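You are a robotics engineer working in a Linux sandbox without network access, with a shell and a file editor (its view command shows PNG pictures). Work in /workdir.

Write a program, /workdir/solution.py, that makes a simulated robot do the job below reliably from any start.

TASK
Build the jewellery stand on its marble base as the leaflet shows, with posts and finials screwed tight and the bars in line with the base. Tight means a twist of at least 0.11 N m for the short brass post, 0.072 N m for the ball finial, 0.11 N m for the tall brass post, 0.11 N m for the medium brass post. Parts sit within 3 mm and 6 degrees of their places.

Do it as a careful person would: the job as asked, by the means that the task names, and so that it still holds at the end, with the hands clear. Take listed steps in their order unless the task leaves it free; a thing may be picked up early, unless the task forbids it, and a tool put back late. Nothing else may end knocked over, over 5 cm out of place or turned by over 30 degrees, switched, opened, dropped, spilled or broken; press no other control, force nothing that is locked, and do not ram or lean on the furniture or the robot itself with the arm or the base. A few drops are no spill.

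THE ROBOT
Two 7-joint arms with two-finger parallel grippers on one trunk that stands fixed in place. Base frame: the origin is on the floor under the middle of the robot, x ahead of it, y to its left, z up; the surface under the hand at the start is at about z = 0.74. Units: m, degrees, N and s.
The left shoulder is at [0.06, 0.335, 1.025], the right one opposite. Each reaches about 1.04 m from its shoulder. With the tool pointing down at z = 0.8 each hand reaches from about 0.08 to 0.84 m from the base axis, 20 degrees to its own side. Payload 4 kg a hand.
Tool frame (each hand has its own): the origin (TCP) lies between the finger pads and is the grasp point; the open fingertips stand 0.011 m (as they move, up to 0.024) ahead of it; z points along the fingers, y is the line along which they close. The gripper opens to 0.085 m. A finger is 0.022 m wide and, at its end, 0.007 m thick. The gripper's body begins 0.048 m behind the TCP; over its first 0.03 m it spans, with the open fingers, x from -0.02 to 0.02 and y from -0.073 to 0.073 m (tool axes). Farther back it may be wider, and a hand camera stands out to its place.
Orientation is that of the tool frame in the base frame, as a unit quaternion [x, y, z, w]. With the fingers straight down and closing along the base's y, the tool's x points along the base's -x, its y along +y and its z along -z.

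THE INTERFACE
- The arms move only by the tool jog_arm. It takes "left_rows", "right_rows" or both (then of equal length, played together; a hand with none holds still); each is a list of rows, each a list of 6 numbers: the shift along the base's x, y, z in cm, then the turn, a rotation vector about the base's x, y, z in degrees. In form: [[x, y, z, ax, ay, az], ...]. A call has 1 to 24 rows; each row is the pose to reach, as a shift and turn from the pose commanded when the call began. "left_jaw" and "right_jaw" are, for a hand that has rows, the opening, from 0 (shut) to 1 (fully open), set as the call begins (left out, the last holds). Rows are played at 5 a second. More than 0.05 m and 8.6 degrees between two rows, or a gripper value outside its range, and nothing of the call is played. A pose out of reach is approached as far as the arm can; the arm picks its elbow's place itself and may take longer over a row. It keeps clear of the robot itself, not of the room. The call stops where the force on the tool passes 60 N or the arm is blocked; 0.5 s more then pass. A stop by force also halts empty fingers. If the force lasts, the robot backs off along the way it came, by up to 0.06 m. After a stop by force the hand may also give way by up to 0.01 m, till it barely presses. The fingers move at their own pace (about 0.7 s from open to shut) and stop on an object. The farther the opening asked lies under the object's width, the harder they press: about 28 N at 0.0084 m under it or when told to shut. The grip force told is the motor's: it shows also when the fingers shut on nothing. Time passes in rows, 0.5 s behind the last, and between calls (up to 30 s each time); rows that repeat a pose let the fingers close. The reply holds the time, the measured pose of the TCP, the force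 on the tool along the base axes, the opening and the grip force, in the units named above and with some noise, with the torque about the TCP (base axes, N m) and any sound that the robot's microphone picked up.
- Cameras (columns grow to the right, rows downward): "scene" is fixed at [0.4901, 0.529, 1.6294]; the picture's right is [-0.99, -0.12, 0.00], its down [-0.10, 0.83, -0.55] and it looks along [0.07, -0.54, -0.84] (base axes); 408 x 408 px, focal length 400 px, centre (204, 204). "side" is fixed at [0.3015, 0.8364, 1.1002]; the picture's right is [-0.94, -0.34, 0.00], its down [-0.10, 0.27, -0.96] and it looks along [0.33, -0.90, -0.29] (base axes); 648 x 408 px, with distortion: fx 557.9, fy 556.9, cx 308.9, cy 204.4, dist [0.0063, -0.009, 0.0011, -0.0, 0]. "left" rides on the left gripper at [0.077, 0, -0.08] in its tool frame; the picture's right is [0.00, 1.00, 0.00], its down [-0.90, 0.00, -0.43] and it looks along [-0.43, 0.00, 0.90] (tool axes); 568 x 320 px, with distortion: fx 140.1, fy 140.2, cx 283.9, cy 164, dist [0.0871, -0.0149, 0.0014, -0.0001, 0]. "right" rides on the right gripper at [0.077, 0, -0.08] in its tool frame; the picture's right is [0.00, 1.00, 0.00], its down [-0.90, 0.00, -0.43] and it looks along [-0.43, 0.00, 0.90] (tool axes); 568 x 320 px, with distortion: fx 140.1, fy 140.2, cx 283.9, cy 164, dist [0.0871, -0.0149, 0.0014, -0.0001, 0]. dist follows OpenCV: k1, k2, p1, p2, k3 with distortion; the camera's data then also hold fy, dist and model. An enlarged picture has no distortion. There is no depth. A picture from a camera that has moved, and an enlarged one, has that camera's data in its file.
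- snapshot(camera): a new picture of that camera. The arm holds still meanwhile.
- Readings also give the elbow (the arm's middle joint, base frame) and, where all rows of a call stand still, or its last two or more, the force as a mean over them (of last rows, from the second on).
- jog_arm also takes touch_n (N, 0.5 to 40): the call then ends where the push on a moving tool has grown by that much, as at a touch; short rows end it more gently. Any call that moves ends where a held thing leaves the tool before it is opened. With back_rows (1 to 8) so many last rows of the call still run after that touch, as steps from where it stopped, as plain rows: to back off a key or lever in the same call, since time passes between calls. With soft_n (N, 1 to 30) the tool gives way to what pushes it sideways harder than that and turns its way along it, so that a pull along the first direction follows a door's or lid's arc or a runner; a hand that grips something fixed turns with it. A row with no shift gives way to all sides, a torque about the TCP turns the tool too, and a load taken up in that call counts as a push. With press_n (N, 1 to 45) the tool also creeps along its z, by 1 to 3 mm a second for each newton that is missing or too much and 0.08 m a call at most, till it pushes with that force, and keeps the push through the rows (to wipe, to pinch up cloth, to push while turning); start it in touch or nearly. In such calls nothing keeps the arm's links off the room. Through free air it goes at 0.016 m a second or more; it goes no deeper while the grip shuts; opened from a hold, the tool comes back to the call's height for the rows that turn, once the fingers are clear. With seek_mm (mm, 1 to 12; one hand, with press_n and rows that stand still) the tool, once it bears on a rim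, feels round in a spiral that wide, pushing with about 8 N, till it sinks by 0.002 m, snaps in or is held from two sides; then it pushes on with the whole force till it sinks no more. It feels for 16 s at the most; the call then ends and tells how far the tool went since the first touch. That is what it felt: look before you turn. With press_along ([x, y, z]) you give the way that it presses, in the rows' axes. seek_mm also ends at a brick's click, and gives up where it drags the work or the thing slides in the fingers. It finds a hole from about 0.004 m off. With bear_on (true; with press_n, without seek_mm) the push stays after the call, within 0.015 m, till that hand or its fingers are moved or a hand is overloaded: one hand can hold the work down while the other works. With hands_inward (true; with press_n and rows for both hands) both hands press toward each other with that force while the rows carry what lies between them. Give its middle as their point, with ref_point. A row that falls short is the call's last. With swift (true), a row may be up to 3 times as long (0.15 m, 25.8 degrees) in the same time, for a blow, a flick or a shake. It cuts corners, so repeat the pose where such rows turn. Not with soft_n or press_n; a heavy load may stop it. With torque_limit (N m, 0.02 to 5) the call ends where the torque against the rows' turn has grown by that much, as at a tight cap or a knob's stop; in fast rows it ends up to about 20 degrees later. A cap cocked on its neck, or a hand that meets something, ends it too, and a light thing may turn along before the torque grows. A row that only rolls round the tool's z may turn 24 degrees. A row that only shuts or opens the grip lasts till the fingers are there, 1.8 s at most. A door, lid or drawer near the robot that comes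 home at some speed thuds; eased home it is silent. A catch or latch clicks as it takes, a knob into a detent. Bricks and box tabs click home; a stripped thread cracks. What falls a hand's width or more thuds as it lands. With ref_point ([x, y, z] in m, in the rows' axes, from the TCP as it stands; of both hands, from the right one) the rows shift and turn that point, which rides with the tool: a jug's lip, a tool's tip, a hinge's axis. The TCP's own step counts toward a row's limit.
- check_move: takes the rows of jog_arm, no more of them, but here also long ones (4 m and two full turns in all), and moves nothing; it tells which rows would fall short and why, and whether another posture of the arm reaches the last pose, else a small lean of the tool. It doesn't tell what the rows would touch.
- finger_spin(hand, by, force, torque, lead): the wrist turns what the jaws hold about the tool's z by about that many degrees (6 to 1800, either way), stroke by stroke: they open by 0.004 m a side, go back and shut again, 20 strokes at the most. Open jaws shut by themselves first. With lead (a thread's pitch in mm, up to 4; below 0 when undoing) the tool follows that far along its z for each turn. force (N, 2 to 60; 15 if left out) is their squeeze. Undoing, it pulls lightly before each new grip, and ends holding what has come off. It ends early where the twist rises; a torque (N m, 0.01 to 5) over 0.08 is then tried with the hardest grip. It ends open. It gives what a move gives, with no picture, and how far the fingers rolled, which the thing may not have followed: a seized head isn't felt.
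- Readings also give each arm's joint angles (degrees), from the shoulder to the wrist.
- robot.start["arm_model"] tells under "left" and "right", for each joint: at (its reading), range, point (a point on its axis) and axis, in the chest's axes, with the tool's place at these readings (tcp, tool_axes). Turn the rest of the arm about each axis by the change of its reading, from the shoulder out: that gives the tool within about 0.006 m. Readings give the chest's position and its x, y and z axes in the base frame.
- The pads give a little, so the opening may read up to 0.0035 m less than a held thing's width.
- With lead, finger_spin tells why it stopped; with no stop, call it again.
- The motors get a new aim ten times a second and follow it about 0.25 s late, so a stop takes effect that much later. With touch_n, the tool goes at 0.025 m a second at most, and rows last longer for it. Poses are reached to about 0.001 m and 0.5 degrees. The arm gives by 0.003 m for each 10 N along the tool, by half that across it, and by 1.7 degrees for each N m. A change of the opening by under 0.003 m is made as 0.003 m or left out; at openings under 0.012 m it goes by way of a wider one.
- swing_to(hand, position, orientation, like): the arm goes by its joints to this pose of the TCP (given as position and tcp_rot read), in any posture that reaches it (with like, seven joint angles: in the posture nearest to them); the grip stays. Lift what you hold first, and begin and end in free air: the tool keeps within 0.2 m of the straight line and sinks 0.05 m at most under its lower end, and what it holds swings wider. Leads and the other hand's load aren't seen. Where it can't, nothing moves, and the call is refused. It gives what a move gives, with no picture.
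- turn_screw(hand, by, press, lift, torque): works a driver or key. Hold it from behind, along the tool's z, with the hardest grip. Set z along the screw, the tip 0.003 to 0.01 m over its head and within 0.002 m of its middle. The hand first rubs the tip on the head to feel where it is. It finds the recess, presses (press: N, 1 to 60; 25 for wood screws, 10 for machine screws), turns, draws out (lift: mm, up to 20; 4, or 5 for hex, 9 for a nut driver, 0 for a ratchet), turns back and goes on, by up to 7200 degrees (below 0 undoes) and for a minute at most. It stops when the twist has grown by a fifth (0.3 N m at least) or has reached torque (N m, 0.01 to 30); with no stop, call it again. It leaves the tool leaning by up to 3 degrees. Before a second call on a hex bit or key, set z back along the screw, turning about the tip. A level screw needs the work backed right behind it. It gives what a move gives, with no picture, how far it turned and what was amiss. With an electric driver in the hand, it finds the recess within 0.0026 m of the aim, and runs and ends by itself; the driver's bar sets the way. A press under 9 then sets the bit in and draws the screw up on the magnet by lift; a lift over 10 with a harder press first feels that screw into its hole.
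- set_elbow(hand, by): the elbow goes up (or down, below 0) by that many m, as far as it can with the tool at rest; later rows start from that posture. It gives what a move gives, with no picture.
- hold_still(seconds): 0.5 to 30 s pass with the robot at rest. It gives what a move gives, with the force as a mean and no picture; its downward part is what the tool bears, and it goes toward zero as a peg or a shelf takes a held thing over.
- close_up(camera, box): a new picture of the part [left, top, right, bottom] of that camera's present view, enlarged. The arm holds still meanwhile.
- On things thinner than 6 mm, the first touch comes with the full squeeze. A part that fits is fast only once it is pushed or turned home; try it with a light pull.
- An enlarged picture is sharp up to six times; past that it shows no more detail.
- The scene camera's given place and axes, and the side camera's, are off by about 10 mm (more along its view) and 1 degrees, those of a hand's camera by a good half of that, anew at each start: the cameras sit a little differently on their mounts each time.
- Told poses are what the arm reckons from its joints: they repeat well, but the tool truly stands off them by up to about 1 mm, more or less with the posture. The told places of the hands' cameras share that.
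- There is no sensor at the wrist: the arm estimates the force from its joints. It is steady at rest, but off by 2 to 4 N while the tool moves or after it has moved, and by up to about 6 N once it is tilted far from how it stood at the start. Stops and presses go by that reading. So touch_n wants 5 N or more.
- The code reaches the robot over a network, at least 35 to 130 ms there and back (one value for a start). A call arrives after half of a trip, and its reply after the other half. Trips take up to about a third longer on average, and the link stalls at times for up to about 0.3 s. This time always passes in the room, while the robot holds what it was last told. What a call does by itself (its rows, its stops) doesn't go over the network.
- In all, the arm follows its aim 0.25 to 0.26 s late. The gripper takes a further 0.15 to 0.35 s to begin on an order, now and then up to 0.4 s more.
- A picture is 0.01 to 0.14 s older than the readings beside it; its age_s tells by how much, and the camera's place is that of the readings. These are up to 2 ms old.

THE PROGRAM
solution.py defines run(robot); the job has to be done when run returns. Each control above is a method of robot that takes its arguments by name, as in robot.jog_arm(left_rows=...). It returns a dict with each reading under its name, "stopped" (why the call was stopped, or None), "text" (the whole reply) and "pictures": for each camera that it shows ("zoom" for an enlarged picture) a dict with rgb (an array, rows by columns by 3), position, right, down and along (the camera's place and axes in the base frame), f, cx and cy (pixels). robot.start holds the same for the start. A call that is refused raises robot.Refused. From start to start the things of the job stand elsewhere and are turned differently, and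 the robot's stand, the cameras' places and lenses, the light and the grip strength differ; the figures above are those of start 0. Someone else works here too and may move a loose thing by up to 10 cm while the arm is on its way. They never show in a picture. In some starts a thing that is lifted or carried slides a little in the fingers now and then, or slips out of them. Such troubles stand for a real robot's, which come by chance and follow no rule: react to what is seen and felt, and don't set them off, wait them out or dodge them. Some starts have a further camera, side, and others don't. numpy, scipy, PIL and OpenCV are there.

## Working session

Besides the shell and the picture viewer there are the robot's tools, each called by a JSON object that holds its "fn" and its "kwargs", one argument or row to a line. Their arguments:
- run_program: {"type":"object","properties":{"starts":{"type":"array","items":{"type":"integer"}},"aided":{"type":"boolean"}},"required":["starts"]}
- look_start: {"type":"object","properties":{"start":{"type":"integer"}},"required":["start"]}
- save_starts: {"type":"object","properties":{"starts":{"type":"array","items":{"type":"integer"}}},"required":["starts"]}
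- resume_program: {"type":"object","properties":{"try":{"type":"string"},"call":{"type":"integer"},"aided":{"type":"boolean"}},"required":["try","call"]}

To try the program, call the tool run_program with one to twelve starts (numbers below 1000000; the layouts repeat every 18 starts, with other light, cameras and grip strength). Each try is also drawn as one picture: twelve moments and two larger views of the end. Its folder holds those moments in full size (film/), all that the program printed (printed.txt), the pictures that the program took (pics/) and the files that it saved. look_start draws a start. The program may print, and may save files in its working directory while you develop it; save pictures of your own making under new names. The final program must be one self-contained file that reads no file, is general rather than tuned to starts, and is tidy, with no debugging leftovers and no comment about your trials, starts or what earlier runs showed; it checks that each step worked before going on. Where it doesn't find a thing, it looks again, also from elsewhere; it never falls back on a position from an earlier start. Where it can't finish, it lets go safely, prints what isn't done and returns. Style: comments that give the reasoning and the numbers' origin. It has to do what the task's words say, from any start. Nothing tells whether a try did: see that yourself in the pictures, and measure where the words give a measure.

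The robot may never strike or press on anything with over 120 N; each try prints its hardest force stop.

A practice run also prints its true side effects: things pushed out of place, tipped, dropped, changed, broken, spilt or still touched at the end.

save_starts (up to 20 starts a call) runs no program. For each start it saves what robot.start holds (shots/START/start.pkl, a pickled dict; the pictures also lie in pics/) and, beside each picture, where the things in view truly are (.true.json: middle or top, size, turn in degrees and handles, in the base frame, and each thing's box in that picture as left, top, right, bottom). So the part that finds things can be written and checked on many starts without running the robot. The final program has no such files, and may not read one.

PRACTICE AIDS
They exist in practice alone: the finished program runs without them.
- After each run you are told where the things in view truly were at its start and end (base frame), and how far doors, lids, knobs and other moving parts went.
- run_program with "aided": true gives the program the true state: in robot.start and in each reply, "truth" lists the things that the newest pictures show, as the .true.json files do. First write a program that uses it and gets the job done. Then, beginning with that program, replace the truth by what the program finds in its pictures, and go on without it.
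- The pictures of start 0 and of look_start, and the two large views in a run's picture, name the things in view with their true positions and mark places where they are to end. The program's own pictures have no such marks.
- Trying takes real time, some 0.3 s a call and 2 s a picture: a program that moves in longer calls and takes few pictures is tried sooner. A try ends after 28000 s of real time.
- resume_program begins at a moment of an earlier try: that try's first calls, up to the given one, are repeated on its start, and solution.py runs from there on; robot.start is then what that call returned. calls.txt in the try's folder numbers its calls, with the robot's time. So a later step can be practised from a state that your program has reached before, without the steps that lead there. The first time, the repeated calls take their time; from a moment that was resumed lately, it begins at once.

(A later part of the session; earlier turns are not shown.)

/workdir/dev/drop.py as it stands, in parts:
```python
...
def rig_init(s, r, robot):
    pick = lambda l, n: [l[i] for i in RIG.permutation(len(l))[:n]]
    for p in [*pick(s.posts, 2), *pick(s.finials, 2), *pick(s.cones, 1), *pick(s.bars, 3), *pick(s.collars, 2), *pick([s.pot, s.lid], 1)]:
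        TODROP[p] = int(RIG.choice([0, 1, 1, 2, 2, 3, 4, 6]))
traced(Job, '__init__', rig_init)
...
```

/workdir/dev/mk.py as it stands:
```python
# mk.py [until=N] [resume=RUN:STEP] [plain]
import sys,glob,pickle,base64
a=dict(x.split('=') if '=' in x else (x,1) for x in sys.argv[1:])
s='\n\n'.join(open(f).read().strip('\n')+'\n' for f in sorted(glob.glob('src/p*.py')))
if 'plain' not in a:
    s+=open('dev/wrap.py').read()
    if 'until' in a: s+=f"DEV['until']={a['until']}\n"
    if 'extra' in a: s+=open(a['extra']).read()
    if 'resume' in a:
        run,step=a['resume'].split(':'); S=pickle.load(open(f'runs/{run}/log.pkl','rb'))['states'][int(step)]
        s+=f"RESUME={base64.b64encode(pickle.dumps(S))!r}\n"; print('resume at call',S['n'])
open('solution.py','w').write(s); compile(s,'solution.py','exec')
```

```bash
cd /workdir && sed -i 's/\[\*pick(s.posts, 2), \*pick(s.finials, 2), \*pick(s.cones, 1), \*pick(s.bars, 3), \*pick(s.collars, 2), \*pick(\[s.pot, s.lid\], 1)\]/[*pick(s.finials, 3), *pick(s.cones, 2), *pick(s.bars, 3), s.pot]/; s/RIG.choice(\[0, 1, 1, 2, 2, 3, 4, 6\])/RIG.choice([0, 1, 1, 2, 2, 3, 3, 4, 6])/' dev/drop.py && grep -n "pick(s.finials" dev/drop.py && python dev/k1.py '[0,2,7,16]' | cut -c1-420 && python dev/mk.py extra=dev/drop.py && cp -r src tmp/src_v7a
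```

```text
8:    for p in [*pick(s.finials, 3), *pick(s.cones, 2), *pick(s.bars, 3), s.pot]:
0 ([], array([0., 0., 0.]))
   col:l0 col:l0 col:l0 sho:l-6 [l290] med:l6 [r290] tal:l0 [l290] bar:r6 bar:r0 bar:r0 fin:l0 [l120] fin:l6 [l295] fin:l0 [l295] pin:r12 tea:r12 cre:r0 pot:r0 lid:r0 [r295] [l120]
   sim 1316 calls 742 pics 198 cpu 35
2 ([], array([0., 0., 0.]))
   cre:l-38>57 col:l0 col:l0 col:l0 sho:l-6 [l290] med:l6 [r290] tal:l0 [l290] bar:r6 bar:r0 bar:r0 fin:l0 [l120] fin:l6 [l295] fin:l0 [l295] pin:r12 tea:r12 cre:l24 pot:r0 lid:r0 [r295] [l120]
   sim 1348 calls 757 pics 201 cpu 33
7 ([], array([0., 0., 0.]))
   cre:r54>-41 col:l0 col:l0 col:l0 sho:l-6 [l290] med:l6 [r290] tal:l0 [l290] bar:r6 bar:r0 bar:r-12s-20 fin:l0 [l120] fin:l6 [l295] fin:l0 [l295] pin:r0 tea:r12 cre:l24 pot:r0 lid:r0 [r295] [l120]
   sim 1370 calls 765 pics 201 cpu 33
16 ([], array([0.05, 0.05, 0.  ]))
   col:l0 col:l0 col:l-6 sho:l-6 [l290] med:l6 [r290] tal:l0 [l290] bar:l-12 bar:r-18 bar:r0s20 fin:l0 [l120] fin:l12 [r295] fin:l0 [l295] pin:r12 tea:r12 cre:r18 pot:r-6 lid:r6 [r295] [l295] [l120]
   sim 1381 calls 767 pics 198 cpu 33
```

```bash
cd /workdir && ls && head -c 600 solution.py && wc -l solution.py src/*.py && cat dev/drop.py | head -120
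```

```text
dev
pics
runs
shots
solution.py
src
start0
tmp
"""Builds the jewellery stand with two arms and their hand cameras.

The cameras are calibrated on the marble's veins, and the parts are found by colour and outline.
Each part is looked at closely, picked up, set on its seat by sight and feel, and looked at again.
Posts and finials are turned home in strokes and proved tight with a torque stop. When a step goes
wrong, the hands are freed, everything is found anew, and the step is tried again.
"""
from contextlib import suppress
from functools import partial
from itertools import product

import cv2
import numpy as np
from scipy import ndimage
  1867 solution.py
    54 src/p0_head.py
   153 src/p1_things.py
   460 src/p2_vision.py
   302 src/p3_motion.py
   751 src/p4_job.py
  3587 total
# test rig: no screwing, forced drops
RIG = np.random.default_rng(int(1e6 * time.time()) % 99991 + os.getpid())
Job.screw = lambda s, part, *a, **k: s.tight.add(part)
Job.secure = lambda s, index: None
TODROP = {}
def rig_init(s, r, robot):
    pick = lambda l, n: [l[i] for i in RIG.permutation(len(l))[:n]]
    for p in [*pick(s.finials, 3), *pick(s.cones, 2), *pick(s.bars, 3), s.pot]:
        TODROP[p] = int(RIG.choice([0, 1, 1, 2, 2, 3, 3, 4, 6]))
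traced(Job, '__init__', rig_init)
_jog = Hand.jog
def jog(s, rows, **o):
    part = DEV['job'] and DEV['job'].held
    if s.load and part in TODROP and not o and DEV['step'] > 1:
        TODROP[part] -= 1
        if TODROP[part] < 0:
            del TODROP[part]; rows = np.array(rows); k = int(RIG.integers(len(rows)))
            if k > 1: _jog(s, rows[:k - 1].tolist()); rows = rows[k - 1:] - rows[k - 2]
            load, s.load = s.load, None
            say('DROP', part.name, 'from', (s.pose[:3] + s.axes @ load.foot).round(3), 'rows', len(rows))
            _jog(s, rows[:3].tolist(), **{s.side + '_jaw': min((s.width + 0.012) / 0.085, 1)})
            s.load = load; return _jog(s, [[0] * 6], **{s.side + '_jaw': 0})
    return _jog(s, rows, **o)
Hand.jog = jog
_do2 = Job.do
def do2(s, step):
    n = DEV.get('step', 0) + 1; a = getattr(step, 'args', ())
    need = [a[1]] if 5 <= n <= 10 or n == 18 else [s.posts[a[0]], s.bars[a[0]]] if 11 <= n <= 13 else []
    if any(p not in s.mounted for p in need): DEV['step'] = n; return True
    if not _do2(s, step):
        print('FAILED', n)
        if n == 1: return False
        with suppress(Trouble): s.free_hands()
        s.due = None
    return True
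Job.do = do2
ATTEMPTS = 4
```

{"fn": "run_program", "kwargs": {
  "starts": [108,109,110,111,112,113,114,115,116,117,118,119],
  "aided": true
}}

```text
start 108: the program ran to its end; ended at 2156 s after 1470 calls; force stops 0; side effects: none; picture: runs/030_start108/film.png
truly, at the start (base frame, m): brass collar middle [0.537, 0.35, 0.75], turned -90.0 degrees; walnut bar middle [0.508, -0.27, 0.761], turned -90.0 degrees; brass collar middle [0.537, 0.29, 0.75], turned -90.0 degrees; walnut bar middle [0.555, -0.27, 0.761], turned -90.0 degrees; brass collar middle [0.537, 0.23, 0.75], turned -90.0 degrees; walnut bar middle [0.602, -0.27, 0.761], turned -90.0 degrees; ring cone middle [0.654, -0.33, 0.773], turned -90.0 degrees; ring cone middle [0.654, -0.21, 0.773], turned -90.0 degrees; ring cone middle [0.67, -0.28, 0.773], turned -68.0 degrees; trinket pot middle [0.725, -0.315, 0.758], turned -90.0 degrees; trinket pot lid middle [0.725, -0.225, 0.758], turned -90.0 degrees; short brass post middle [0.702, 0.29, 0.785], turned -90.0 degrees; ball finial middle [0.617, 0.35, 0.757], turned -90.0 degrees; tall brass post middle [0.702, 0.23, 0.82], turned -90.0 degrees; ball finial middle [0.617, 0.29, 0.757], turned -90.0 degrees; medium brass post middle [0.702, 0.35, 0.803], turned -90.0 degrees
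truly, at the end (base frame, m): brass collar middle [0.612, 0.117, 0.765], turned -90.0 degrees; walnut bar middle [0.613, 0.116, 0.843], turned 82.0 degrees; brass collar middle [0.613, 0.009, 0.765], turned -91.0 degrees; walnut bar middle [0.612, 0.011, 0.913], turned 88.0 degrees; brass collar middle [0.613, -0.097, 0.765], turned -90.0 degrees; walnut bar middle [0.612, -0.097, 0.878], turned -90.0 degrees; ring cone middle [0.534, 0.115, 0.788], turned -120.0 degrees; ring cone middle [0.534, 0.068, 0.788], turned -155.0 degrees; ring cone middle [0.534, 0.021, 0.788], turned 114.0 degrees; trinket pot middle [0.536, -0.074, 0.777], turned -66.0 degrees; trinket pot lid middle [0.413, -0.069, 0.753], turned -92.0 degrees; short brass post middle [0.612, 0.117, 0.813], turned -137.0 degrees; ball finial middle [0.612, 0.117, 0.865], turned -123.0 degrees; tall brass post middle [0.612, 0.01, 0.848], turned -135.0 degrees; ball finial middle [0.612, 0.01, 0.935], turned -135.0 degrees; medium brass post middle [0.612, -0.097, 0.831], turned -138.0 degrees
[339] Trouble: the bar slipped out of the fingers.
[494] Trouble: the bar slipped out of the fingers.
[629] Trouble: the bar slipped out of the fingers.
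[729] Trouble: the bar slipped out of the fingers.
[885] Trouble: the finial slipped out of the fingers.
[1045] Trouble: the finial slipped out of the fingers.
[1229] Trouble: the finial slipped out of the fingers.
[1380] Trouble: the teal cone slipped out of the fingers.
[1505] Trouble: the cream cone slipped out of the fingers.
[1681] Trouble: the pot slipped out of the fingers.
[1793] Trouble: the pot is not where it was expected.
[1927] Trouble: the pot is not where it was expected.
[1997] Trouble: the pot is not where it was expected.
[2067] Trouble: the pot is not where it was expected.
[2137] Trouble: the pot is not where it was expected.
[2137] FAILED 18
[2156] The stand is built.

start 109: the program ran to its end; ended at 1698 s after 1208 calls; force stops 0; side effects: none; picture: runs/030_start109/film.png
truly, at the start (base frame, m): brass collar middle [0.524, 0.343, 0.75], turned -94.0 degrees; walnut bar middle [0.508, -0.27, 0.761], turned -90.0 degrees; brass collar middle [0.521, 0.283, 0.75], turned -94.0 degrees; walnut bar middle [0.552, -0.323, 0.761], turned 81.0 degrees; brass collar middle [0.517, 0.223, 0.75], turned -94.0 degrees; walnut bar middle [0.602, -0.27, 0.761], turned -90.0 degrees; ring cone middle [0.657, -0.32, 0.773], turned 135.0 degrees; ring cone middle [0.654, -0.21, 0.773], turned -90.0 degrees; ring cone middle [0.654, -0.27, 0.773], turned -90.0 degrees; trinket pot middle [0.725, -0.315, 0.758], turned -90.0 degrees; trinket pot lid middle [0.739, -0.206, 0.758], turned -100.0 degrees; short brass post middle [0.685, 0.273, 0.785], turned -94.0 degrees; ball finial middle [0.604, 0.338, 0.757], turned -94.0 degrees; tall brass post middle [0.681, 0.213, 0.82], turned -94.0 degrees; ball finial middle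 [0.6, 0.278, 0.757], turned -94.0 degrees; medium brass post middle [0.689, 0.332, 0.803], turned -94.0 degrees
truly, at the end (base frame, m): brass collar middle [0.612, 0.119, 0.765], turned -92.0 degrees; walnut bar middle [0.611, 0.119, 0.843], turned -90.0 degrees; brass collar middle [0.611, 0.011, 0.765], turned -123.0 degrees; walnut bar middle [0.612, -0.095, 0.878], turned 90.0 degrees; brass collar middle [0.613, -0.096, 0.765], turned -90.0 degrees; walnut bar middle [0.612, 0.011, 0.913], turned 90.0 degrees; ring cone middle [0.614, 0.037, 0.77], turned -93.0 degrees; ring cone middle [0.533, 0.069, 0.788], turned 180.0 degrees; ring cone middle [0.534, 0.022, 0.788], turned 0.0 degrees; trinket pot middle [0.534, -0.068, 0.773], turned -157.0 degrees; trinket pot lid middle [0.535, -0.068, 0.793], turned -101.0 degrees; short brass post middle [0.611, 0.119, 0.813], turned -138.0 degrees; ball finial middle [0.611, 0.119, 0.865], turned -131.0 degrees; tall brass post middle [0.612, 0.012, 0.848], turned -139.0 degrees; ball finial middle [0.612, 0.012, 0.935], turned -147.0 degrees; medium brass post middle [0.612, -0.095, 0.831], turned -139.0 degrees
[338] Trouble: the bar slipped out of the fingers.
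[429] Trouble: the bar slipped out of the fingers.
[519] Trouble: the bar slipped out of the fingers.
[663] Trouble: the bar is not where it was expected.
[768] Trouble: the finial slipped out of the fingers.
[854] Trouble: the finial slipped out of the fingers.
[921] Trouble: the fingers did not meet the finial.
[1069] Trouble: the finial slipped out of the fingers.
[1170] Trouble: the pink cone slipped out of the fingers.
[1241] Trouble: no hand can take the pink cone from where it is.
[1311] Trouble: no hand can take the pink cone from where it is.
[1377] Trouble: no hand can take the pink cone from where it is.
[1377] FAILED 14
[1404] Trouble: the teal cone slipped out of the fingers.
[1563] Trouble: the pot slipped out of the fingers.
[1698] The stand is built.

start 110: the program ran to its end; ended at 2501 s after 1644 calls; force stops 0; side effects: none; picture: runs/030_start110/film.png
truly, at the start (base frame, m): brass collar middle [0.538, 0.347, 0.75], turned -91.0 degrees; walnut bar middle [0.508, -0.27, 0.761], turned -90.0 degrees; brass collar middle [0.537, 0.287, 0.75], turned -91.0 degrees; walnut bar middle [0.555, -0.27, 0.761], turned -90.0 degrees; brass collar middle [0.536, 0.227, 0.75], turned -91.0 degrees; walnut bar middle [0.602, -0.27, 0.761], turned -90.0 degrees; ring cone middle [0.654, -0.33, 0.773], turned -90.0 degrees; ring cone middle [0.654, -0.21, 0.773], turned -90.0 degrees; ring cone middle [0.749, -0.095, 0.749], turned -34.0 degrees; trinket pot middle [0.725, -0.315, 0.758], turned -90.0 degrees; trinket pot lid middle [0.725, -0.225, 0.758], turned -90.0 degrees; short brass post middle [0.702, 0.284, 0.785], turned -91.0 degrees; ball finial middle [0.618, 0.345, 0.757], turned -91.0 degrees; tall brass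 post middle [0.701, 0.224, 0.82], turned -91.0 degrees; ball finial middle [0.617, 0.285, 0.757], turned -91.0 degrees; medium brass post middle [0.703, 0.344, 0.803], turned -91.0 degrees
truly, at the end (base frame, m): brass collar middle [0.612, 0.117, 0.765], turned -90.0 degrees; walnut bar middle [0.483, -0.252, 0.755], turned -126.0 degrees; brass collar middle [0.612, 0.011, 0.765], turned -91.0 degrees; walnut bar middle [0.612, 0.011, 0.913], turned -91.0 degrees; brass collar middle [0.613, -0.097, 0.765], turned -91.0 degrees; walnut bar middle [0.612, -0.096, 0.878], turned -90.0 degrees; ring cone middle [0.534, 0.115, 0.788], turned -92.0 degrees; ring cone middle [0.533, 0.068, 0.788], turned -45.0 degrees; ring cone middle [0.534, 0.021, 0.788], turned -115.0 degrees; trinket pot middle [0.534, -0.071, 0.773], turned -66.0 degrees; trinket pot lid middle [0.535, -0.071, 0.793], turned -90.0 degrees; short brass post middle [0.612, 0.117, 0.813], turned -136.0 degrees; ball finial middle [0.618, 0.345, 0.757], turned -91.0 degrees; tall brass post middle [0.612, 0.01, 0.848], turned -141.0 degrees; ball finial middle [0.258, -0.029, 0.751], turned -117.0 degrees; medium brass post middle [0.612, -0.097, 0.831], turned -136.0 degrees
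[339] Trouble: the tall post slipped out of the fingers.
[435] Trouble: the bar slipped out of the fingers.
[523] Trouble: the bar slipped out of the fingers.
[631] Trouble: no hand can take the bar from where it is.
[707] Trouble: no hand can take the bar from where it is.
[707] FAILED 8
[772] Trouble: the bar slipped out of the fingers.
[886] Trouble: the finial slipped out of the fingers.
[947] Trouble: the fingers did not meet the finial.
[1016] Trouble: the fingers did not meet the finial.
[1177] Trouble: the finial slipped out of the fingers.
[1262] Trouble: not to be seen: finial.
[1385] Trouble: not to be seen: finial.
[1504] Trouble: not to be seen: finial.
[1504] FAILED 13
[1561] Trouble: the pink cone slipped out of the fingers.
[1780] Trouble: the cream cone slipped out of the fingers.
[1918] Trouble: the cream cone slipped out of the fingers.
[2047] Trouble: the left hand fell short: stopped in row 1 (left hand): the force on the tool changed by as much as was asked; the commanded pose now lies on
[2276] Trouble: the pot slipped out of the fingers.
[2501] The stand is built.

start 111: the program ran to its end; ended at 1955 s after 1283 calls; force stops 0; side effects: none; picture: runs/030_start111/film.png
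truly, at the start (base frame, m): brass collar middle [0.577, 0.39, 0.75], turned -91.0 degrees; walnut bar middle [0.558, -0.22, 0.761], turned -90.0 degrees; brass collar middle [0.576, 0.33, 0.75], turned -91.0 degrees; walnut bar middle [0.605, -0.22, 0.761], turned -90.0 degrees; brass collar middle [0.575, 0.27, 0.75], turned -91.0 degrees; walnut bar middle [0.652, -0.22, 0.761], turned -90.0 degrees; ring cone middle [0.704, -0.28, 0.773], turned -90.0 degrees; ring cone middle [0.704, -0.16, 0.773], turned -90.0 degrees; ring cone middle [0.704, -0.22, 0.773], turned -90.0 degrees; trinket pot middle [0.775, -0.265, 0.758], turned -90.0 degrees; trinket pot lid middle [0.775, -0.175, 0.758], turned -90.0 degrees; short brass post middle [0.741, 0.327, 0.785], turned -91.0 degrees; ball finial middle [0.657, 0.389, 0.757], turned -91.0 degrees; tall brass post middle [0.739, 0.267, 0.82], turned -91.0 degrees; ball finial middle [0.656, 0.329, 0.757], turned -91.0 degrees; medium brass post middle [0.742, 0.387, 0.803], turned -91.0 degrees
truly, at the end (base frame, m): brass collar middle [0.662, 0.167, 0.765], turned -90.0 degrees; walnut bar middle [0.662, 0.166, 0.843], turned -91.0 degrees; brass collar middle [0.663, 0.06, 0.765], turned -163.0 degrees; walnut bar middle [0.662, 0.06, 0.913], turned -87.0 degrees; brass collar middle [0.663, -0.047, 0.765], turned -91.0 degrees; walnut bar middle [0.662, -0.047, 0.878], turned -90.0 degrees; ring cone middle [0.585, 0.165, 0.788], turned -123.0 degrees; ring cone middle [0.681, -0.105, 0.75], turned 66.0 degrees; ring cone middle [0.584, 0.071, 0.788], turned -66.0 degrees; trinket pot middle [0.584, -0.02, 0.773], turned -30.0 degrees; trinket pot lid middle [0.583, -0.02, 0.793], turned -85.0 degrees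; short brass post middle [0.662, 0.167, 0.813], turned -138.0 degrees; ball finial middle [0.662, 0.167, 0.865], turned -136.0 degrees; tall brass post middle [0.662, 0.06, 0.848], turned -28.0 degrees; ball finial middle [0.719, 0.07, 0.751], turned 52.0 degrees; medium brass post middle [0.662, -0.047, 0.831], turned -139.0 degrees
[291] Trouble: the tall post slipped out of the fingers.
[354] Trouble: the tall post slipped out of the fingers.
[515] Trouble: the bar slipped out of the fingers.
[654] Trouble: the bar slipped out of the fingers.
[750] Trouble: the bar slipped out of the fingers.
[848] Trouble: the finial slipped out of the fingers.
[941] Trouble: the finial slipped out of the fingers.
[996] Trouble: the fingers did not meet the finial.
[1059] Trouble: the finial slipped out of the fingers.
[1128] Trouble: the finial slipped out of the fingers.
[1128] FAILED 12
[1149] Trouble: the finial slipped out of the fingers.
[1237] Trouble: no hand can take the finial from where it is.
[1332] Trouble: no hand can take the finial from where it is.
[1420] Trouble: no hand can take the finial from where it is.
[1420] FAILED 13
[1490] Trouble: the teal cone slipped out of the fingers.
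[1557] Trouble: no hand can take the teal cone from where it is.
[1624] Trouble: no hand can take the teal cone from where it is.
[1695] Trouble: no hand can take the teal cone from where it is.
[1695] FAILED 15
[1717] Trouble: the cream cone slipped out of the fingers.
[1825] Trouble: the pot slipped out of the fingers.
[1955] The stand is built.

start 112: the program ran to its end; ended at 1738 s after 1173 calls; force stops 0; side effects: none; picture: runs/030_start112/film.png
truly, at the start (base frame, m): brass collar middle [0.57, 0.3, 0.75], turned -90.0 degrees; walnut bar middle [0.558, -0.32, 0.761], turned -90.0 degrees; brass collar middle [0.57, 0.24, 0.75], turned -90.0 degrees; walnut bar middle [0.605, -0.32, 0.761], turned -90.0 degrees; brass collar middle [0.57, 0.18, 0.75], turned -90.0 degrees; walnut bar middle [0.652, -0.32, 0.761], turned -90.0 degrees; ring cone middle [0.704, -0.38, 0.773], turned -90.0 degrees; ring cone middle [0.704, -0.26, 0.773], turned -90.0 degrees; ring cone middle [0.704, -0.32, 0.773], turned -90.0 degrees; trinket pot middle [0.775, -0.365, 0.758], turned -90.0 degrees; trinket pot lid middle [0.775, -0.275, 0.758], turned -90.0 degrees; short brass post middle [0.735, 0.24, 0.785], turned -90.0 degrees; ball finial middle [0.65, 0.3, 0.757], turned -90.0 degrees; tall brass post middle [0.735, 0.18, 0.82], turned -90.0 degrees; ball finial middle [0.65, 0.24, 0.757], turned -90.0 degrees; medium brass post middle [0.735, 0.3, 0.803], turned -90.0 degrees
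truly, at the end (base frame, m): brass collar middle [0.662, 0.068, 0.765], turned -90.0 degrees; walnut bar middle [0.547, -0.328, 0.755], turned -67.0 degrees; brass collar middle [0.662, -0.039, 0.765], turned -61.0 degrees; walnut bar middle [0.662, -0.039, 0.913], turned -90.0 degrees; brass collar middle [0.662, -0.145, 0.765], turned -90.0 degrees; walnut bar middle [0.662, -0.147, 0.878], turned -90.0 degrees; ring cone middle [0.583, 0.065, 0.788], turned -103.0 degrees; ring cone middle [0.553, -0.033, 0.788], turned -30.0 degrees; ring cone middle [0.584, -0.029, 0.788], turned -45.0 degrees; trinket pot middle [0.585, -0.119, 0.773], turned -98.0 degrees; trinket pot lid middle [0.585, -0.119, 0.793], turned -75.0 degrees; short brass post middle [0.662, 0.068, 0.813], turned -134.0 degrees; ball finial middle [0.65, 0.3, 0.757], turned -90.0 degrees; tall brass post middle [0.662, -0.039, 0.848], turned -135.0 degrees; ball finial middle [0.662, -0.039, 0.935], turned -135.0 degrees; medium brass post middle [0.662, -0.146, 0.831], turned -135.0 degrees
[330] Trouble: the bar slipped out of the fingers.
[426] Trouble: the bar slipped out of the fingers.
[524] Trouble: no hand can take the bar from where it is.
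[596] Trouble: no hand can take the bar from where it is.
[596] FAILED 8
[680] Trouble: the finial slipped out of the fingers.
[844] Trouble: the pink cone slipped out of the fingers.
[1064] Trouble: the teal cone slipped out of the fingers.
[1149] Trouble: not to be seen: teal cone.
[1266] Trouble: not to be seen: teal cone.
[1383] Trouble: not to be seen: teal cone.
[1383] FAILED 15
[1441] Trouble: the peg is not where it was expected.
[1550] Trouble: the pot slipped out of the fingers.
[1738] The stand is built.

start 113: the program ran to its end; ended at 1845 s after 1265 calls; force stops 0; side effects: none; picture: runs/030_start113/film.png
truly, at the start (base frame, m): brass collar middle [0.541, 0.357, 0.75], turned -93.0 degrees; walnut bar middle [0.508, -0.27, 0.761], turned -90.0 degrees; brass collar middle [0.538, 0.297, 0.75], turned -93.0 degrees; walnut bar middle [0.55, -0.315, 0.761], turned 79.0 degrees; brass collar middle [0.534, 0.237, 0.75], turned -93.0 degrees; walnut bar middle [0.602, -0.27, 0.761], turned -90.0 degrees; ring cone middle [0.654, -0.33, 0.773], turned -90.0 degrees; ring cone middle [0.654, -0.21, 0.773], turned -90.0 degrees; ring cone middle [0.654, -0.27, 0.773], turned -90.0 degrees; trinket pot middle [0.725, -0.315, 0.758], turned -90.0 degrees; trinket pot lid middle [0.713, -0.213, 0.758], turned 6.0 degrees; short brass post middle [0.702, 0.288, 0.785], turned -93.0 degrees; ball finial middle [0.621, 0.353, 0.757], turned -93.0 degrees; tall brass post middle [0.699, 0.228, 0.82], turned -93.0 degrees; ball finial middle [0.617, 0.293, 0.757], turned -93.0 degrees; medium brass post middle [0.706, 0.348, 0.803], turned -93.0 degrees
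truly, at the end (base frame, m): brass collar middle [0.612, 0.117, 0.765], turned -89.0 degrees; walnut bar middle [0.612, 0.117, 0.843], turned 91.0 degrees; brass collar middle [0.612, 0.011, 0.765], turned -123.0 degrees; walnut bar middle [0.612, 0.01, 0.913], turned 89.0 degrees; brass collar middle [0.613, -0.096, 0.765], turned -91.0 degrees; walnut bar middle [0.59, -0.235, 0.755], turned -79.0 degrees; ring cone middle [0.534, 0.116, 0.788], turned -30.0 degrees; ring cone middle [0.534, 0.069, 0.788], turned 173.0 degrees; ring cone middle [0.534, 0.021, 0.788], turned -25.0 degrees; trinket pot middle [0.534, -0.07, 0.773], turned -78.0 degrees; trinket pot lid middle [0.534, -0.069, 0.793], turned 6.0 degrees; short brass post middle [0.612, 0.117, 0.813], turned -138.0 degrees; ball finial middle [0.453, 0.07, 0.752], turned 139.0 degrees; tall brass post middle [0.612, 0.01, 0.848], turned -138.0 degrees; ball finial middle [0.612, 0.01, 0.935], turned 107.0 degrees; medium brass post middle [0.612, -0.097, 0.831], turned -138.0 degrees
[317] Trouble: the bar slipped out of the fingers.
[469] Trouble: the bar slipped out of the fingers.
[543] Trouble: the bar slipped out of the fingers.
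[636] Trouble: the cream cone slipped out of the fingers.
[773] Trouble: no hand can take the bar from where it is.
[843] Trouble: no hand can take the bar from where it is.
[843] FAILED 10
[873] Trouble: the finial slipped out of the fingers.
[996] Trouble: the finial slipped out of the fingers.
[1226] Trouble: the finial slipped out of the fingers.
[1287] Trouble: the fingers did not meet the finial.
[1287] FAILED 11
[1495] Trouble: the teal cone slipped out of the fingers.
[1758] Trouble: the pot slipped out of the fingers.
[1845] The stand is built.

start 114: the program ran to its end; ended at 2865 s after 1781 calls; force stops 0; side effects: none; picture: runs/030_start114/film.png
truly, at the start (base frame, m): brass collar middle [0.521, 0.237, 0.75], turned -89.0 degrees; walnut bar middle [0.508, -0.37, 0.761], turned -90.0 degrees; brass collar middle [0.522, 0.177, 0.75], turned -89.0 degrees; walnut bar middle [0.555, -0.37, 0.761], turned -90.0 degrees; brass collar middle [0.524, 0.117, 0.75], turned -89.0 degrees; walnut bar middle [0.602, -0.37, 0.761], turned -90.0 degrees; ring cone middle [0.654, -0.43, 0.773], turned -90.0 degrees; ring cone middle [0.654, -0.31, 0.773], turned -90.0 degrees; ring cone middle [0.654, -0.37, 0.773], turned -90.0 degrees; trinket pot middle [0.725, -0.415, 0.758], turned -90.0 degrees; trinket pot lid middle [0.725, -0.325, 0.758], turned -90.0 degrees; short brass post middle [0.687, 0.18, 0.785], turned -89.0 degrees; ball finial middle [0.601, 0.238, 0.757], turned -89.0 degrees; tall brass post middle [0.689, 0.12, 0.82], turned -89.0 degrees; ball finial middle [0.602, 0.179, 0.757], turned -89.0 degrees; medium brass post middle [0.686, 0.24, 0.803], turned -89.0 degrees
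truly, at the end (base frame, m): brass collar middle [0.613, 0.017, 0.765], turned -89.0 degrees; walnut bar middle [0.612, 0.017, 0.844], turned -98.0 degrees; brass collar middle [0.613, -0.091, 0.765], turned -83.0 degrees; walnut bar middle [0.613, -0.089, 0.913], turned 90.0 degrees; brass collar middle [0.612, -0.198, 0.765], turned -89.0 degrees; walnut bar middle [0.613, -0.197, 0.879], turned -91.0 degrees; ring cone middle [0.534, 0.015, 0.788], turned -150.0 degrees; ring cone middle [0.534, -0.032, 0.788], turned 108.0 degrees; ring cone middle [0.57, -0.102, 0.77], turned -14.0 degrees; trinket pot middle [0.695, -0.434, 0.769], turned -56.0 degrees; trinket pot lid middle [0.725, -0.325, 0.758], turned -90.0 degrees; short brass post middle [0.612, 0.017, 0.813], turned -165.0 degrees; ball finial middle [0.62, 0.047, 0.856], turned -95.0 degrees; tall brass post middle [0.612, -0.09, 0.848], turned -133.0 degrees; ball finial middle [0.612, -0.09, 0.935], turned -141.0 degrees; medium brass post middle [0.612, -0.197, 0.831], turned -136.0 degrees
[147] Trouble: the collar is not where it was expected.
[409] Trouble: the bar slipped out of the fingers.
[530] Trouble: the bar slipped out of the fingers.
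[613] Trouble: the fingers did not meet the bar.
[754] Trouble: the bar slipped out of the fingers.
[865] Trouble: the finial slipped out of the fingers.
[954] Trouble: not to be seen: finial.
[1062] Trouble: not to be seen: finial.
[1183] Trouble: not to be seen: finial.
[1183] FAILED 11
[1240] Trouble: the finial slipped out of the fingers.
[1330] Trouble: not to be seen: finial, finial.
[1452] Trouble: not to be seen: finial, finial.
[1575] Trouble: not to be seen: finial, finial.
[1575] FAILED 12
[1630] Trouble: the finial slipped out of the fingers.
[1851] Trouble: the teal cone slipped out of the fingers.
[2086] Trouble: the cream cone slipped out of the fingers.
[2217] Trouble: no hand can take the cream cone from where it is.
[2342] Trouble: no hand can take the cream cone from where it is.
[2463] Trouble: no hand can take the cream cone from where it is.
[2463] FAILED 16
[2491] Trouble: the pot slipped out of the fingers.
[2578] Trouble: not to be seen: finial, finial, pot.
[2736] Trouble: the pot is not where it was expected.
[2830] Trouble: not to be seen: finial, finial, pot.
[2830] FAILED 17
[2865] The stand is built.

start 115: the program ran to its end; ended at 2863 s after 1784 calls; force stops 0; side effects: js finial1 is still touched; picture: runs/030_start115/film.png
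truly, at the start (base frame, m): brass collar middle [0.533, 0.346, 0.75], turned -93.0 degrees; walnut bar middle [0.508, -0.27, 0.761], turned -90.0 degrees; brass collar middle [0.529, 0.287, 0.75], turned -93.0 degrees; walnut bar middle [0.555, -0.27, 0.761], turned -90.0 degrees; brass collar middle [0.526, 0.227, 0.75], turned -93.0 degrees; walnut bar middle [0.602, -0.27, 0.761], turned -90.0 degrees; ring cone middle [0.652, -0.312, 0.773], turned -2.0 degrees; ring cone middle [0.749, -0.091, 0.75], turned -109.0 degrees; ring cone middle [0.654, -0.27, 0.773], turned -90.0 degrees; trinket pot middle [0.732, -0.297, 0.758], turned 169.0 degrees; trinket pot lid middle [0.725, -0.225, 0.758], turned -90.0 degrees; short brass post middle [0.694, 0.277, 0.785], turned -93.0 degrees; ball finial middle [0.612, 0.342, 0.757], turned -93.0 degrees; tall brass post middle [0.691, 0.217, 0.82], turned -93.0 degrees; ball finial middle [0.609, 0.282, 0.757], turned -93.0 degrees; medium brass post middle [0.697, 0.337, 0.803], turned -93.0 degrees
truly, at the end (base frame, m): brass collar middle [0.611, 0.117, 0.765], turned -90.0 degrees; walnut bar middle [0.61, 0.117, 0.844], turned 91.0 degrees; brass collar middle [0.613, 0.009, 0.765], turned -91.0 degrees; walnut bar middle [0.613, 0.01, 0.913], turned -89.0 degrees; brass collar middle [0.616, -0.098, 0.765], turned -89.0 degrees; walnut bar middle [0.616, -0.097, 0.878], turned -91.0 degrees; ring cone middle [0.534, 0.113, 0.788], turned 77.0 degrees; ring cone middle [0.534, 0.067, 0.788], turned 28.0 degrees; ring cone middle [0.509, -0.005, 0.788], turned -79.0 degrees; trinket pot middle [0.538, -0.071, 0.773], turned -36.0 degrees; trinket pot lid middle [0.539, -0.071, 0.793], turned -90.0 degrees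; short brass post middle [0.611, 0.117, 0.813], turned -137.0 degrees; ball finial middle [0.606, 0.139, 0.857], turned -77.0 degrees; tall brass post middle [0.614, 0.01, 0.848], turned -137.0 degrees; ball finial middle [0.441, 0.525, 0.994], turned 31.0 degrees; medium brass post middle [0.616, -0.097, 0.831], turned -139.0 degrees
[383] Trouble: the bar slipped out of the fingers.
[493] Trouble: the bar slipped out of the fingers.
[553] Trouble: the bar slipped out of the fingers.
[654] Trouble: the bar slipped out of the fingers.
[716] Trouble: the bar slipped out of the fingers.
[833] Trouble: the finial slipped out of the fingers.
[922] Trouble: not to be seen: finial.
[1030] Trouble: not to be seen: finial.
[1152] Trouble: not to be seen: finial.
[1152] FAILED 11
[1212] Trouble: the finial slipped out of the fingers.
[1353] Trouble: the finial slipped out of the fingers.
[1550] Trouble: the finial slipped out of the fingers.
[1707] Trouble: the fingers did not meet the finial.
[1798] Trouble: not to be seen: finial, finial.
[1920] Trouble: not to be seen: finial, finial.
[1920] FAILED 13
[2047] Trouble: the left hand fell short: stopped in row 1 (left hand): the force on the tool changed by as much as was asked; the commanded pose now lies on
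[2184] Trouble: the left hand fell short: stopped in row 1 (left hand): the force on the tool changed by as much as was asked; the commanded pose now lies on
[2319] Trouble: the cream cone slipped out of the fingers.
[2455] Trouble: the left hand fell short: stopped in row 1 (left hand): the force on the tool changed by as much as was asked; the commanded pose now lies on
[2455] FAILED 16
[2489] Trouble: the pot slipped out of the fingers.
[2645] Trouble: the right hand fell short: stopped in row 1 (right hand): the force on the tool changed by as much as was asked; the commanded pose now lies 
[2863] The stand is built.

start 116: the program ran to its end; ended at 1639 s after 1154 calls; force stops 0; side effects: none; picture: runs/030_start116/film.png
truly, at the start (base frame, m): brass collar middle [0.523, 0.336, 0.75], turned -94.0 degrees; walnut bar middle [0.508, -0.27, 0.761], turned -90.0 degrees; brass collar middle [0.518, 0.276, 0.75], turned -94.0 degrees; walnut bar middle [0.555, -0.27, 0.761], turned -90.0 degrees; brass collar middle [0.513, 0.216, 0.75], turned -94.0 degrees; walnut bar middle [0.602, -0.27, 0.761], turned -90.0 degrees; ring cone middle [0.654, -0.33, 0.773], turned -90.0 degrees; ring cone middle [0.654, -0.21, 0.773], turned -90.0 degrees; ring cone middle [0.654, -0.27, 0.773], turned -90.0 degrees; trinket pot middle [0.725, -0.315, 0.758], turned -90.0 degrees; trinket pot lid middle [0.725, -0.225, 0.758], turned -90.0 degrees; short brass post middle [0.682, 0.263, 0.785], turned -94.0 degrees; ball finial middle [0.602, 0.33, 0.757], turned -94.0 degrees; tall brass post middle [0.678, 0.204, 0.82], turned -94.0 degrees; ball finial middle [0.598, 0.27, 0.757], turned -94.0 degrees; medium brass post middle [0.687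, 0.323, 0.803], turned -94.0 degrees
truly, at the end (base frame, m): brass collar middle [0.612, 0.118, 0.765], turned -90.0 degrees; walnut bar middle [0.613, 0.118, 0.843], turned 75.0 degrees; brass collar middle [0.612, 0.009, 0.765], turned -124.0 degrees; walnut bar middle [0.678, 0.062, 0.749], turned -76.0 degrees; brass collar middle [0.612, -0.096, 0.765], turned -89.0 degrees; walnut bar middle [0.613, -0.097, 0.878], turned -90.0 degrees; ring cone middle [0.534, 0.115, 0.788], turned -115.0 degrees; ring cone middle [0.534, 0.069, 0.788], turned -37.0 degrees; ring cone middle [0.534, 0.022, 0.788], turned -89.0 degrees; trinket pot middle [0.534, -0.07, 0.773], turned -104.0 degrees; trinket pot lid middle [0.534, -0.07, 0.793], turned -90.0 degrees; short brass post middle [0.612, 0.117, 0.813], turned -141.0 degrees; ball finial middle [0.612, 0.117, 0.865], turned -154.0 degrees; tall brass post middle [0.612, 0.01, 0.848], turned -140.0 degrees; ball finial middle [0.598, 0.27, 0.757], turned -94.0 degrees; medium brass post middle [0.612, -0.097, 0.831], turned -139.0 degrees
[328] Trouble: the bar slipped out of the fingers.
[426] Trouble: not to be seen: bar.
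[630] Trouble: the bar slipped out of the fingers.
[686] Trouble: no hand can take the bar from where it is.
[749] Trouble: no hand can take the bar from where it is.
[811] Trouble: no hand can take the bar from where it is.
[811] FAILED 9
[844] Trouble: the bar slipped out of the fingers.
[941] Trouble: the finial slipped out of the fingers.
[1038] Trouble: the finial slipped out of the fingers.
[1143] Trouble: the pink cone slipped out of the fingers.
[1302] Trouble: the teal cone slipped out of the fingers.
[1513] Trouble: the pot slipped out of the fingers.
[1639] The stand is built.

start 117: the program ran to its end; ended at 1616 s after 1072 calls; force stops 0; side effects: none; picture: runs/030_start117/film.png
truly, at the start (base frame, m): brass collar middle [0.579, 0.4, 0.75], turned -96.0 degrees; walnut bar middle [0.558, -0.22, 0.761], turned -90.0 degrees; brass collar middle [0.573, 0.341, 0.75], turned -96.0 degrees; walnut bar middle [0.605, -0.22, 0.761], turned -90.0 degrees; brass collar middle [0.567, 0.281, 0.75], turned -96.0 degrees; walnut bar middle [0.652, -0.22, 0.761], turned -90.0 degrees; ring cone middle [0.705, -0.265, 0.773], turned -93.0 degrees; ring cone middle [0.704, -0.16, 0.773], turned -90.0 degrees; ring cone middle [0.704, -0.22, 0.773], turned -90.0 degrees; trinket pot middle [0.777, -0.253, 0.758], turned 138.0 degrees; trinket pot lid middle [0.775, -0.175, 0.758], turned -90.0 degrees; short brass post middle [0.737, 0.323, 0.785], turned -96.0 degrees; ball finial middle [0.659, 0.392, 0.757], turned -96.0 degrees; tall brass post middle [0.731, 0.264, 0.82], turned -96.0 degrees; ball finial middle [0.653, 0.332, 0.757], turned -96.0 degrees; medium brass post middle [0.744, 0.383, 0.803], turned -96.0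 degrees
truly, at the end (base frame, m): brass collar middle [0.663, 0.167, 0.765], turned -91.0 degrees; walnut bar middle [0.819, 0.168, 0.749], turned -89.0 degrees; brass collar middle [0.663, 0.06, 0.765], turned -104.0 degrees; walnut bar middle [0.662, 0.061, 0.913], turned -90.0 degrees; brass collar middle [0.663, -0.047, 0.765], turned -91.0 degrees; walnut bar middle [0.662, -0.046, 0.878], turned -90.0 degrees; ring cone middle [0.585, 0.166, 0.788], turned -72.0 degrees; ring cone middle [0.585, 0.118, 0.788], turned 135.0 degrees; ring cone middle [0.584, 0.071, 0.788], turned -15.0 degrees; trinket pot middle [0.584, -0.019, 0.773], turned -145.0 degrees; trinket pot lid middle [0.584, -0.019, 0.793], turned -91.0 degrees; short brass post middle [0.663, 0.167, 0.813], turned -139.0 degrees; ball finial middle [0.659, 0.392, 0.757], turned -96.0 degrees; tall brass post middle [0.662, 0.06, 0.848], turned -140.0 degrees; ball finial middle [0.716, 0.086, 0.751], turned 93.0 degrees; medium brass post middle [0.662, -0.047, 0.831], turned -142.0 degrees
[332] Trouble: the bar slipped out of the fingers.
[385] Trouble: no hand can take the bar from where it is.
[456] Trouble: no hand can take the bar from where it is.
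[528] Trouble: no hand can take the bar from where it is.
[528] FAILED 8
[602] Trouble: the bar slipped out of the fingers.
[704] Trouble: the finial slipped out of the fingers.
[836] Trouble: the finial slipped out of the fingers.
[925] Trouble: no hand can take the finial from where it is.
[1030] Trouble: no hand can take the finial from where it is.
[1124] Trouble: no hand can take the finial from where it is.
[1124] FAILED 13
[1151] Trouble: the pink cone slipped out of the fingers.
[1280] Trouble: the teal cone slipped out of the fingers.
[1485] Trouble: the pot slipped out of the fingers.
[1616] The stand is built.

start 118: the program ran to its end; ended at 2947 s after 1753 calls; force stops 0; side effects: none; picture: runs/030_start118/film.png
truly, at the start (base frame, m): brass collar middle [0.591, 0.254, 0.75], turned -99.0 degrees; walnut bar middle [0.558, -0.37, 0.761], turned -90.0 degrees; brass collar middle [0.581, 0.195, 0.75], turned -99.0 degrees; walnut bar middle [0.605, -0.37, 0.761], turned -90.0 degrees; brass collar middle [0.572, 0.136, 0.75], turned -99.0 degrees; walnut bar middle [0.652, -0.37, 0.761], turned -90.0 degrees; ring cone middle [0.704, -0.43, 0.773], turned -90.0 degrees; ring cone middle [0.704, -0.31, 0.773], turned -90.0 degrees; ring cone middle [0.704, -0.37, 0.773], turned -90.0 degrees; trinket pot middle [0.775, -0.391, 0.758], turned 176.0 degrees; trinket pot lid middle [0.766, -0.298, 0.758], turned 12.0 degrees; short brass post middle [0.744, 0.169, 0.785], turned -99.0 degrees; ball finial middle [0.67, 0.241, 0.757], turned -99.0 degrees; tall brass post middle [0.735, 0.109, 0.82], turned -99.0 degrees; ball finial middle [0.66, 0.182, 0.757], turned -99.0 degrees; medium brass post middle [0.754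, 0.228, 0.803], turned -99.0 degrees
truly, at the end (base frame, m): brass collar middle [0.662, 0.016, 0.765], turned -105.0 degrees; walnut bar middle [0.573, -0.124, 0.77], turned -131.0 degrees; brass collar middle [0.661, -0.09, 0.765], turned -99.0 degrees; walnut bar middle [0.662, -0.09, 0.913], turned -118.0 degrees; brass collar middle [0.662, -0.197, 0.765], turned -106.0 degrees; walnut bar middle [0.662, -0.197, 0.878], turned 89.0 degrees; ring cone middle [0.533, 0.013, 0.75], turned -156.0 degrees; ring cone middle [0.541, -0.238, 0.75], turned -94.0 degrees; ring cone middle [0.577, -0.068, 0.794], turned -100.0 degrees; trinket pot middle [0.732, -0.397, 0.769], turned 70.0 degrees; trinket pot lid middle [0.767, -0.298, 0.758], turned 13.0 degrees; short brass post middle [0.662, 0.017, 0.813], turned -144.0 degrees; ball finial middle [0.67, 0.241, 0.757], turned -99.0 degrees; tall brass post middle [0.662, -0.09, 0.848], turned -148.0 degrees; ball finial middle [0.662, -0.09, 0.935], turned -61.0 degrees; medium brass post middle [0.661, -0.197, 0.831], turned -141.0 degrees
[377] Trouble: the bar slipped out of the fingers.
[570] Trouble: the bar cannot be got hold of.
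[684] Trouble: no hand can take the bar from where it is.
[766] Trouble: no hand can take the bar from where it is.
[766] FAILED 8
[793] Trouble: the bar slipped out of the fingers.
[892] Trouble: the bar slipped out of the fingers.
[1017] Trouble: the finial slipped out of the fingers.
[1086] Trouble: the finial slipped out of the fingers.
[1230] Trouble: the finial slipped out of the fingers.
[1384] Trouble: the pink cone slipped out of the fingers.
[1509] Trouble: the pink cone slipped out of the fingers.
[1575] Trouble: no hand can take the pink cone from where it is.
[1644] Trouble: no hand can take the pink cone from where it is.
[1644] FAILED 14
[1676] Trouble: the teal cone slipped out of the fingers.
[1821] Trouble: no hand can take the teal cone from where it is.
[1927] Trouble: no hand can take the teal cone from where it is.
[2030] Trouble: no hand can take the teal cone from where it is.
[2030] FAILED 15
[2087] Trouble: the cream cone is not where it was expected.
[2144] Trouble: the cream cone is not where it was expected.
[2271] Trouble: the cream cone is not where it was expected.
[2395] Trouble: the cream cone is not where it was expected.
[2395] FAILED 16
[2422] Trouble: the pot slipped out of the fingers.
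[2560] Trouble: the pot is not where it was expected.
[2750] Trouble: the pot is not where it was expected.
[2936] Trouble: the pot is not where it was expected.
[2936] FAILED 17
[2947] The stand is built.

start 119: the program ran to its end; ended at 1435 s after 1046 calls; force stops 0; side effects: none; picture: runs/030_start119/film.png
truly, at the start (base frame, m): brass collar middle [0.544, 0.458, 0.75], turned -94.0 degrees; walnut bar middle [0.508, -0.17, 0.761], turned -90.0 degrees; brass collar middle [0.54, 0.399, 0.75], turned -94.0 degrees; walnut bar middle [0.555, -0.17, 0.761], turned -90.0 degrees; brass collar middle [0.536, 0.339, 0.75], turned -94.0 degrees; walnut bar middle [0.602, -0.17, 0.761], turned -90.0 degrees; ring cone middle [0.654, -0.23, 0.773], turned -90.0 degrees; ring cone middle [0.654, -0.11, 0.773], turned -90.0 degrees; ring cone middle [0.669, -0.18, 0.773], turned -146.0 degrees; trinket pot middle [0.733, -0.223, 0.758], turned -118.0 degrees; trinket pot lid middle [0.725, -0.125, 0.758], turned -90.0 degrees; short brass post middle [0.704, 0.387, 0.785], turned -94.0 degrees; ball finial middle [0.624, 0.453, 0.757], turned -94.0 degrees; tall brass post middle [0.7, 0.328, 0.82], turned -94.0 degrees; ball finial middle [0.62, 0.393, 0.757], turned -94.0 degrees; medium brass post middle [0.709, 0.447, 0.803], turned -94.0 degrees
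truly, at the end (base frame, m): brass collar middle [0.613, 0.217, 0.765], turned -93.0 degrees; walnut bar middle [0.612, 0.217, 0.843], turned -91.0 degrees; brass collar middle [0.613, 0.11, 0.765], turned -109.0 degrees; walnut bar middle [0.612, 0.11, 0.913], turned -97.0 degrees; brass collar middle [0.612, 0.003, 0.765], turned -93.0 degrees; walnut bar middle [0.612, 0.003, 0.878], turned 90.0 degrees; ring cone middle [0.534, 0.214, 0.788], turned -77.0 degrees; ring cone middle [0.534, 0.168, 0.788], turned -111.0 degrees; ring cone middle [0.534, 0.122, 0.788], turned -86.0 degrees; trinket pot middle [0.535, 0.03, 0.773], turned -112.0 degrees; trinket pot lid middle [0.535, 0.031, 0.793], turned -60.0 degrees; short brass post middle [0.612, 0.217, 0.813], turned -139.0 degrees; ball finial middle [0.612, 0.217, 0.865], turned -111.0 degrees; tall brass post middle [0.612, 0.11, 0.848], turned -139.0 degrees; ball finial middle [0.612, 0.11, 0.935], turned 156.0 degrees; medium brass post middle [0.612, 0.003, 0.831], turned -139.0 degrees
[318] Trouble: the bar slipped out of the fingers.
[421] Trouble: the bar slipped out of the fingers.
[521] Trouble: the bar slipped out of the fingers.
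[664] Trouble: the finial slipped out of the fingers.
[757] Trouble: the finial slipped out of the fingers.
[867] Trouble: the finial slipped out of the fingers.
[1052] Trouble: the pink cone slipped out of the fingers.
[1163] Trouble: the teal cone slipped out of the fingers.
[1308] Trouble: the pot slipped out of the fingers.
[1435] The stand is built.
```

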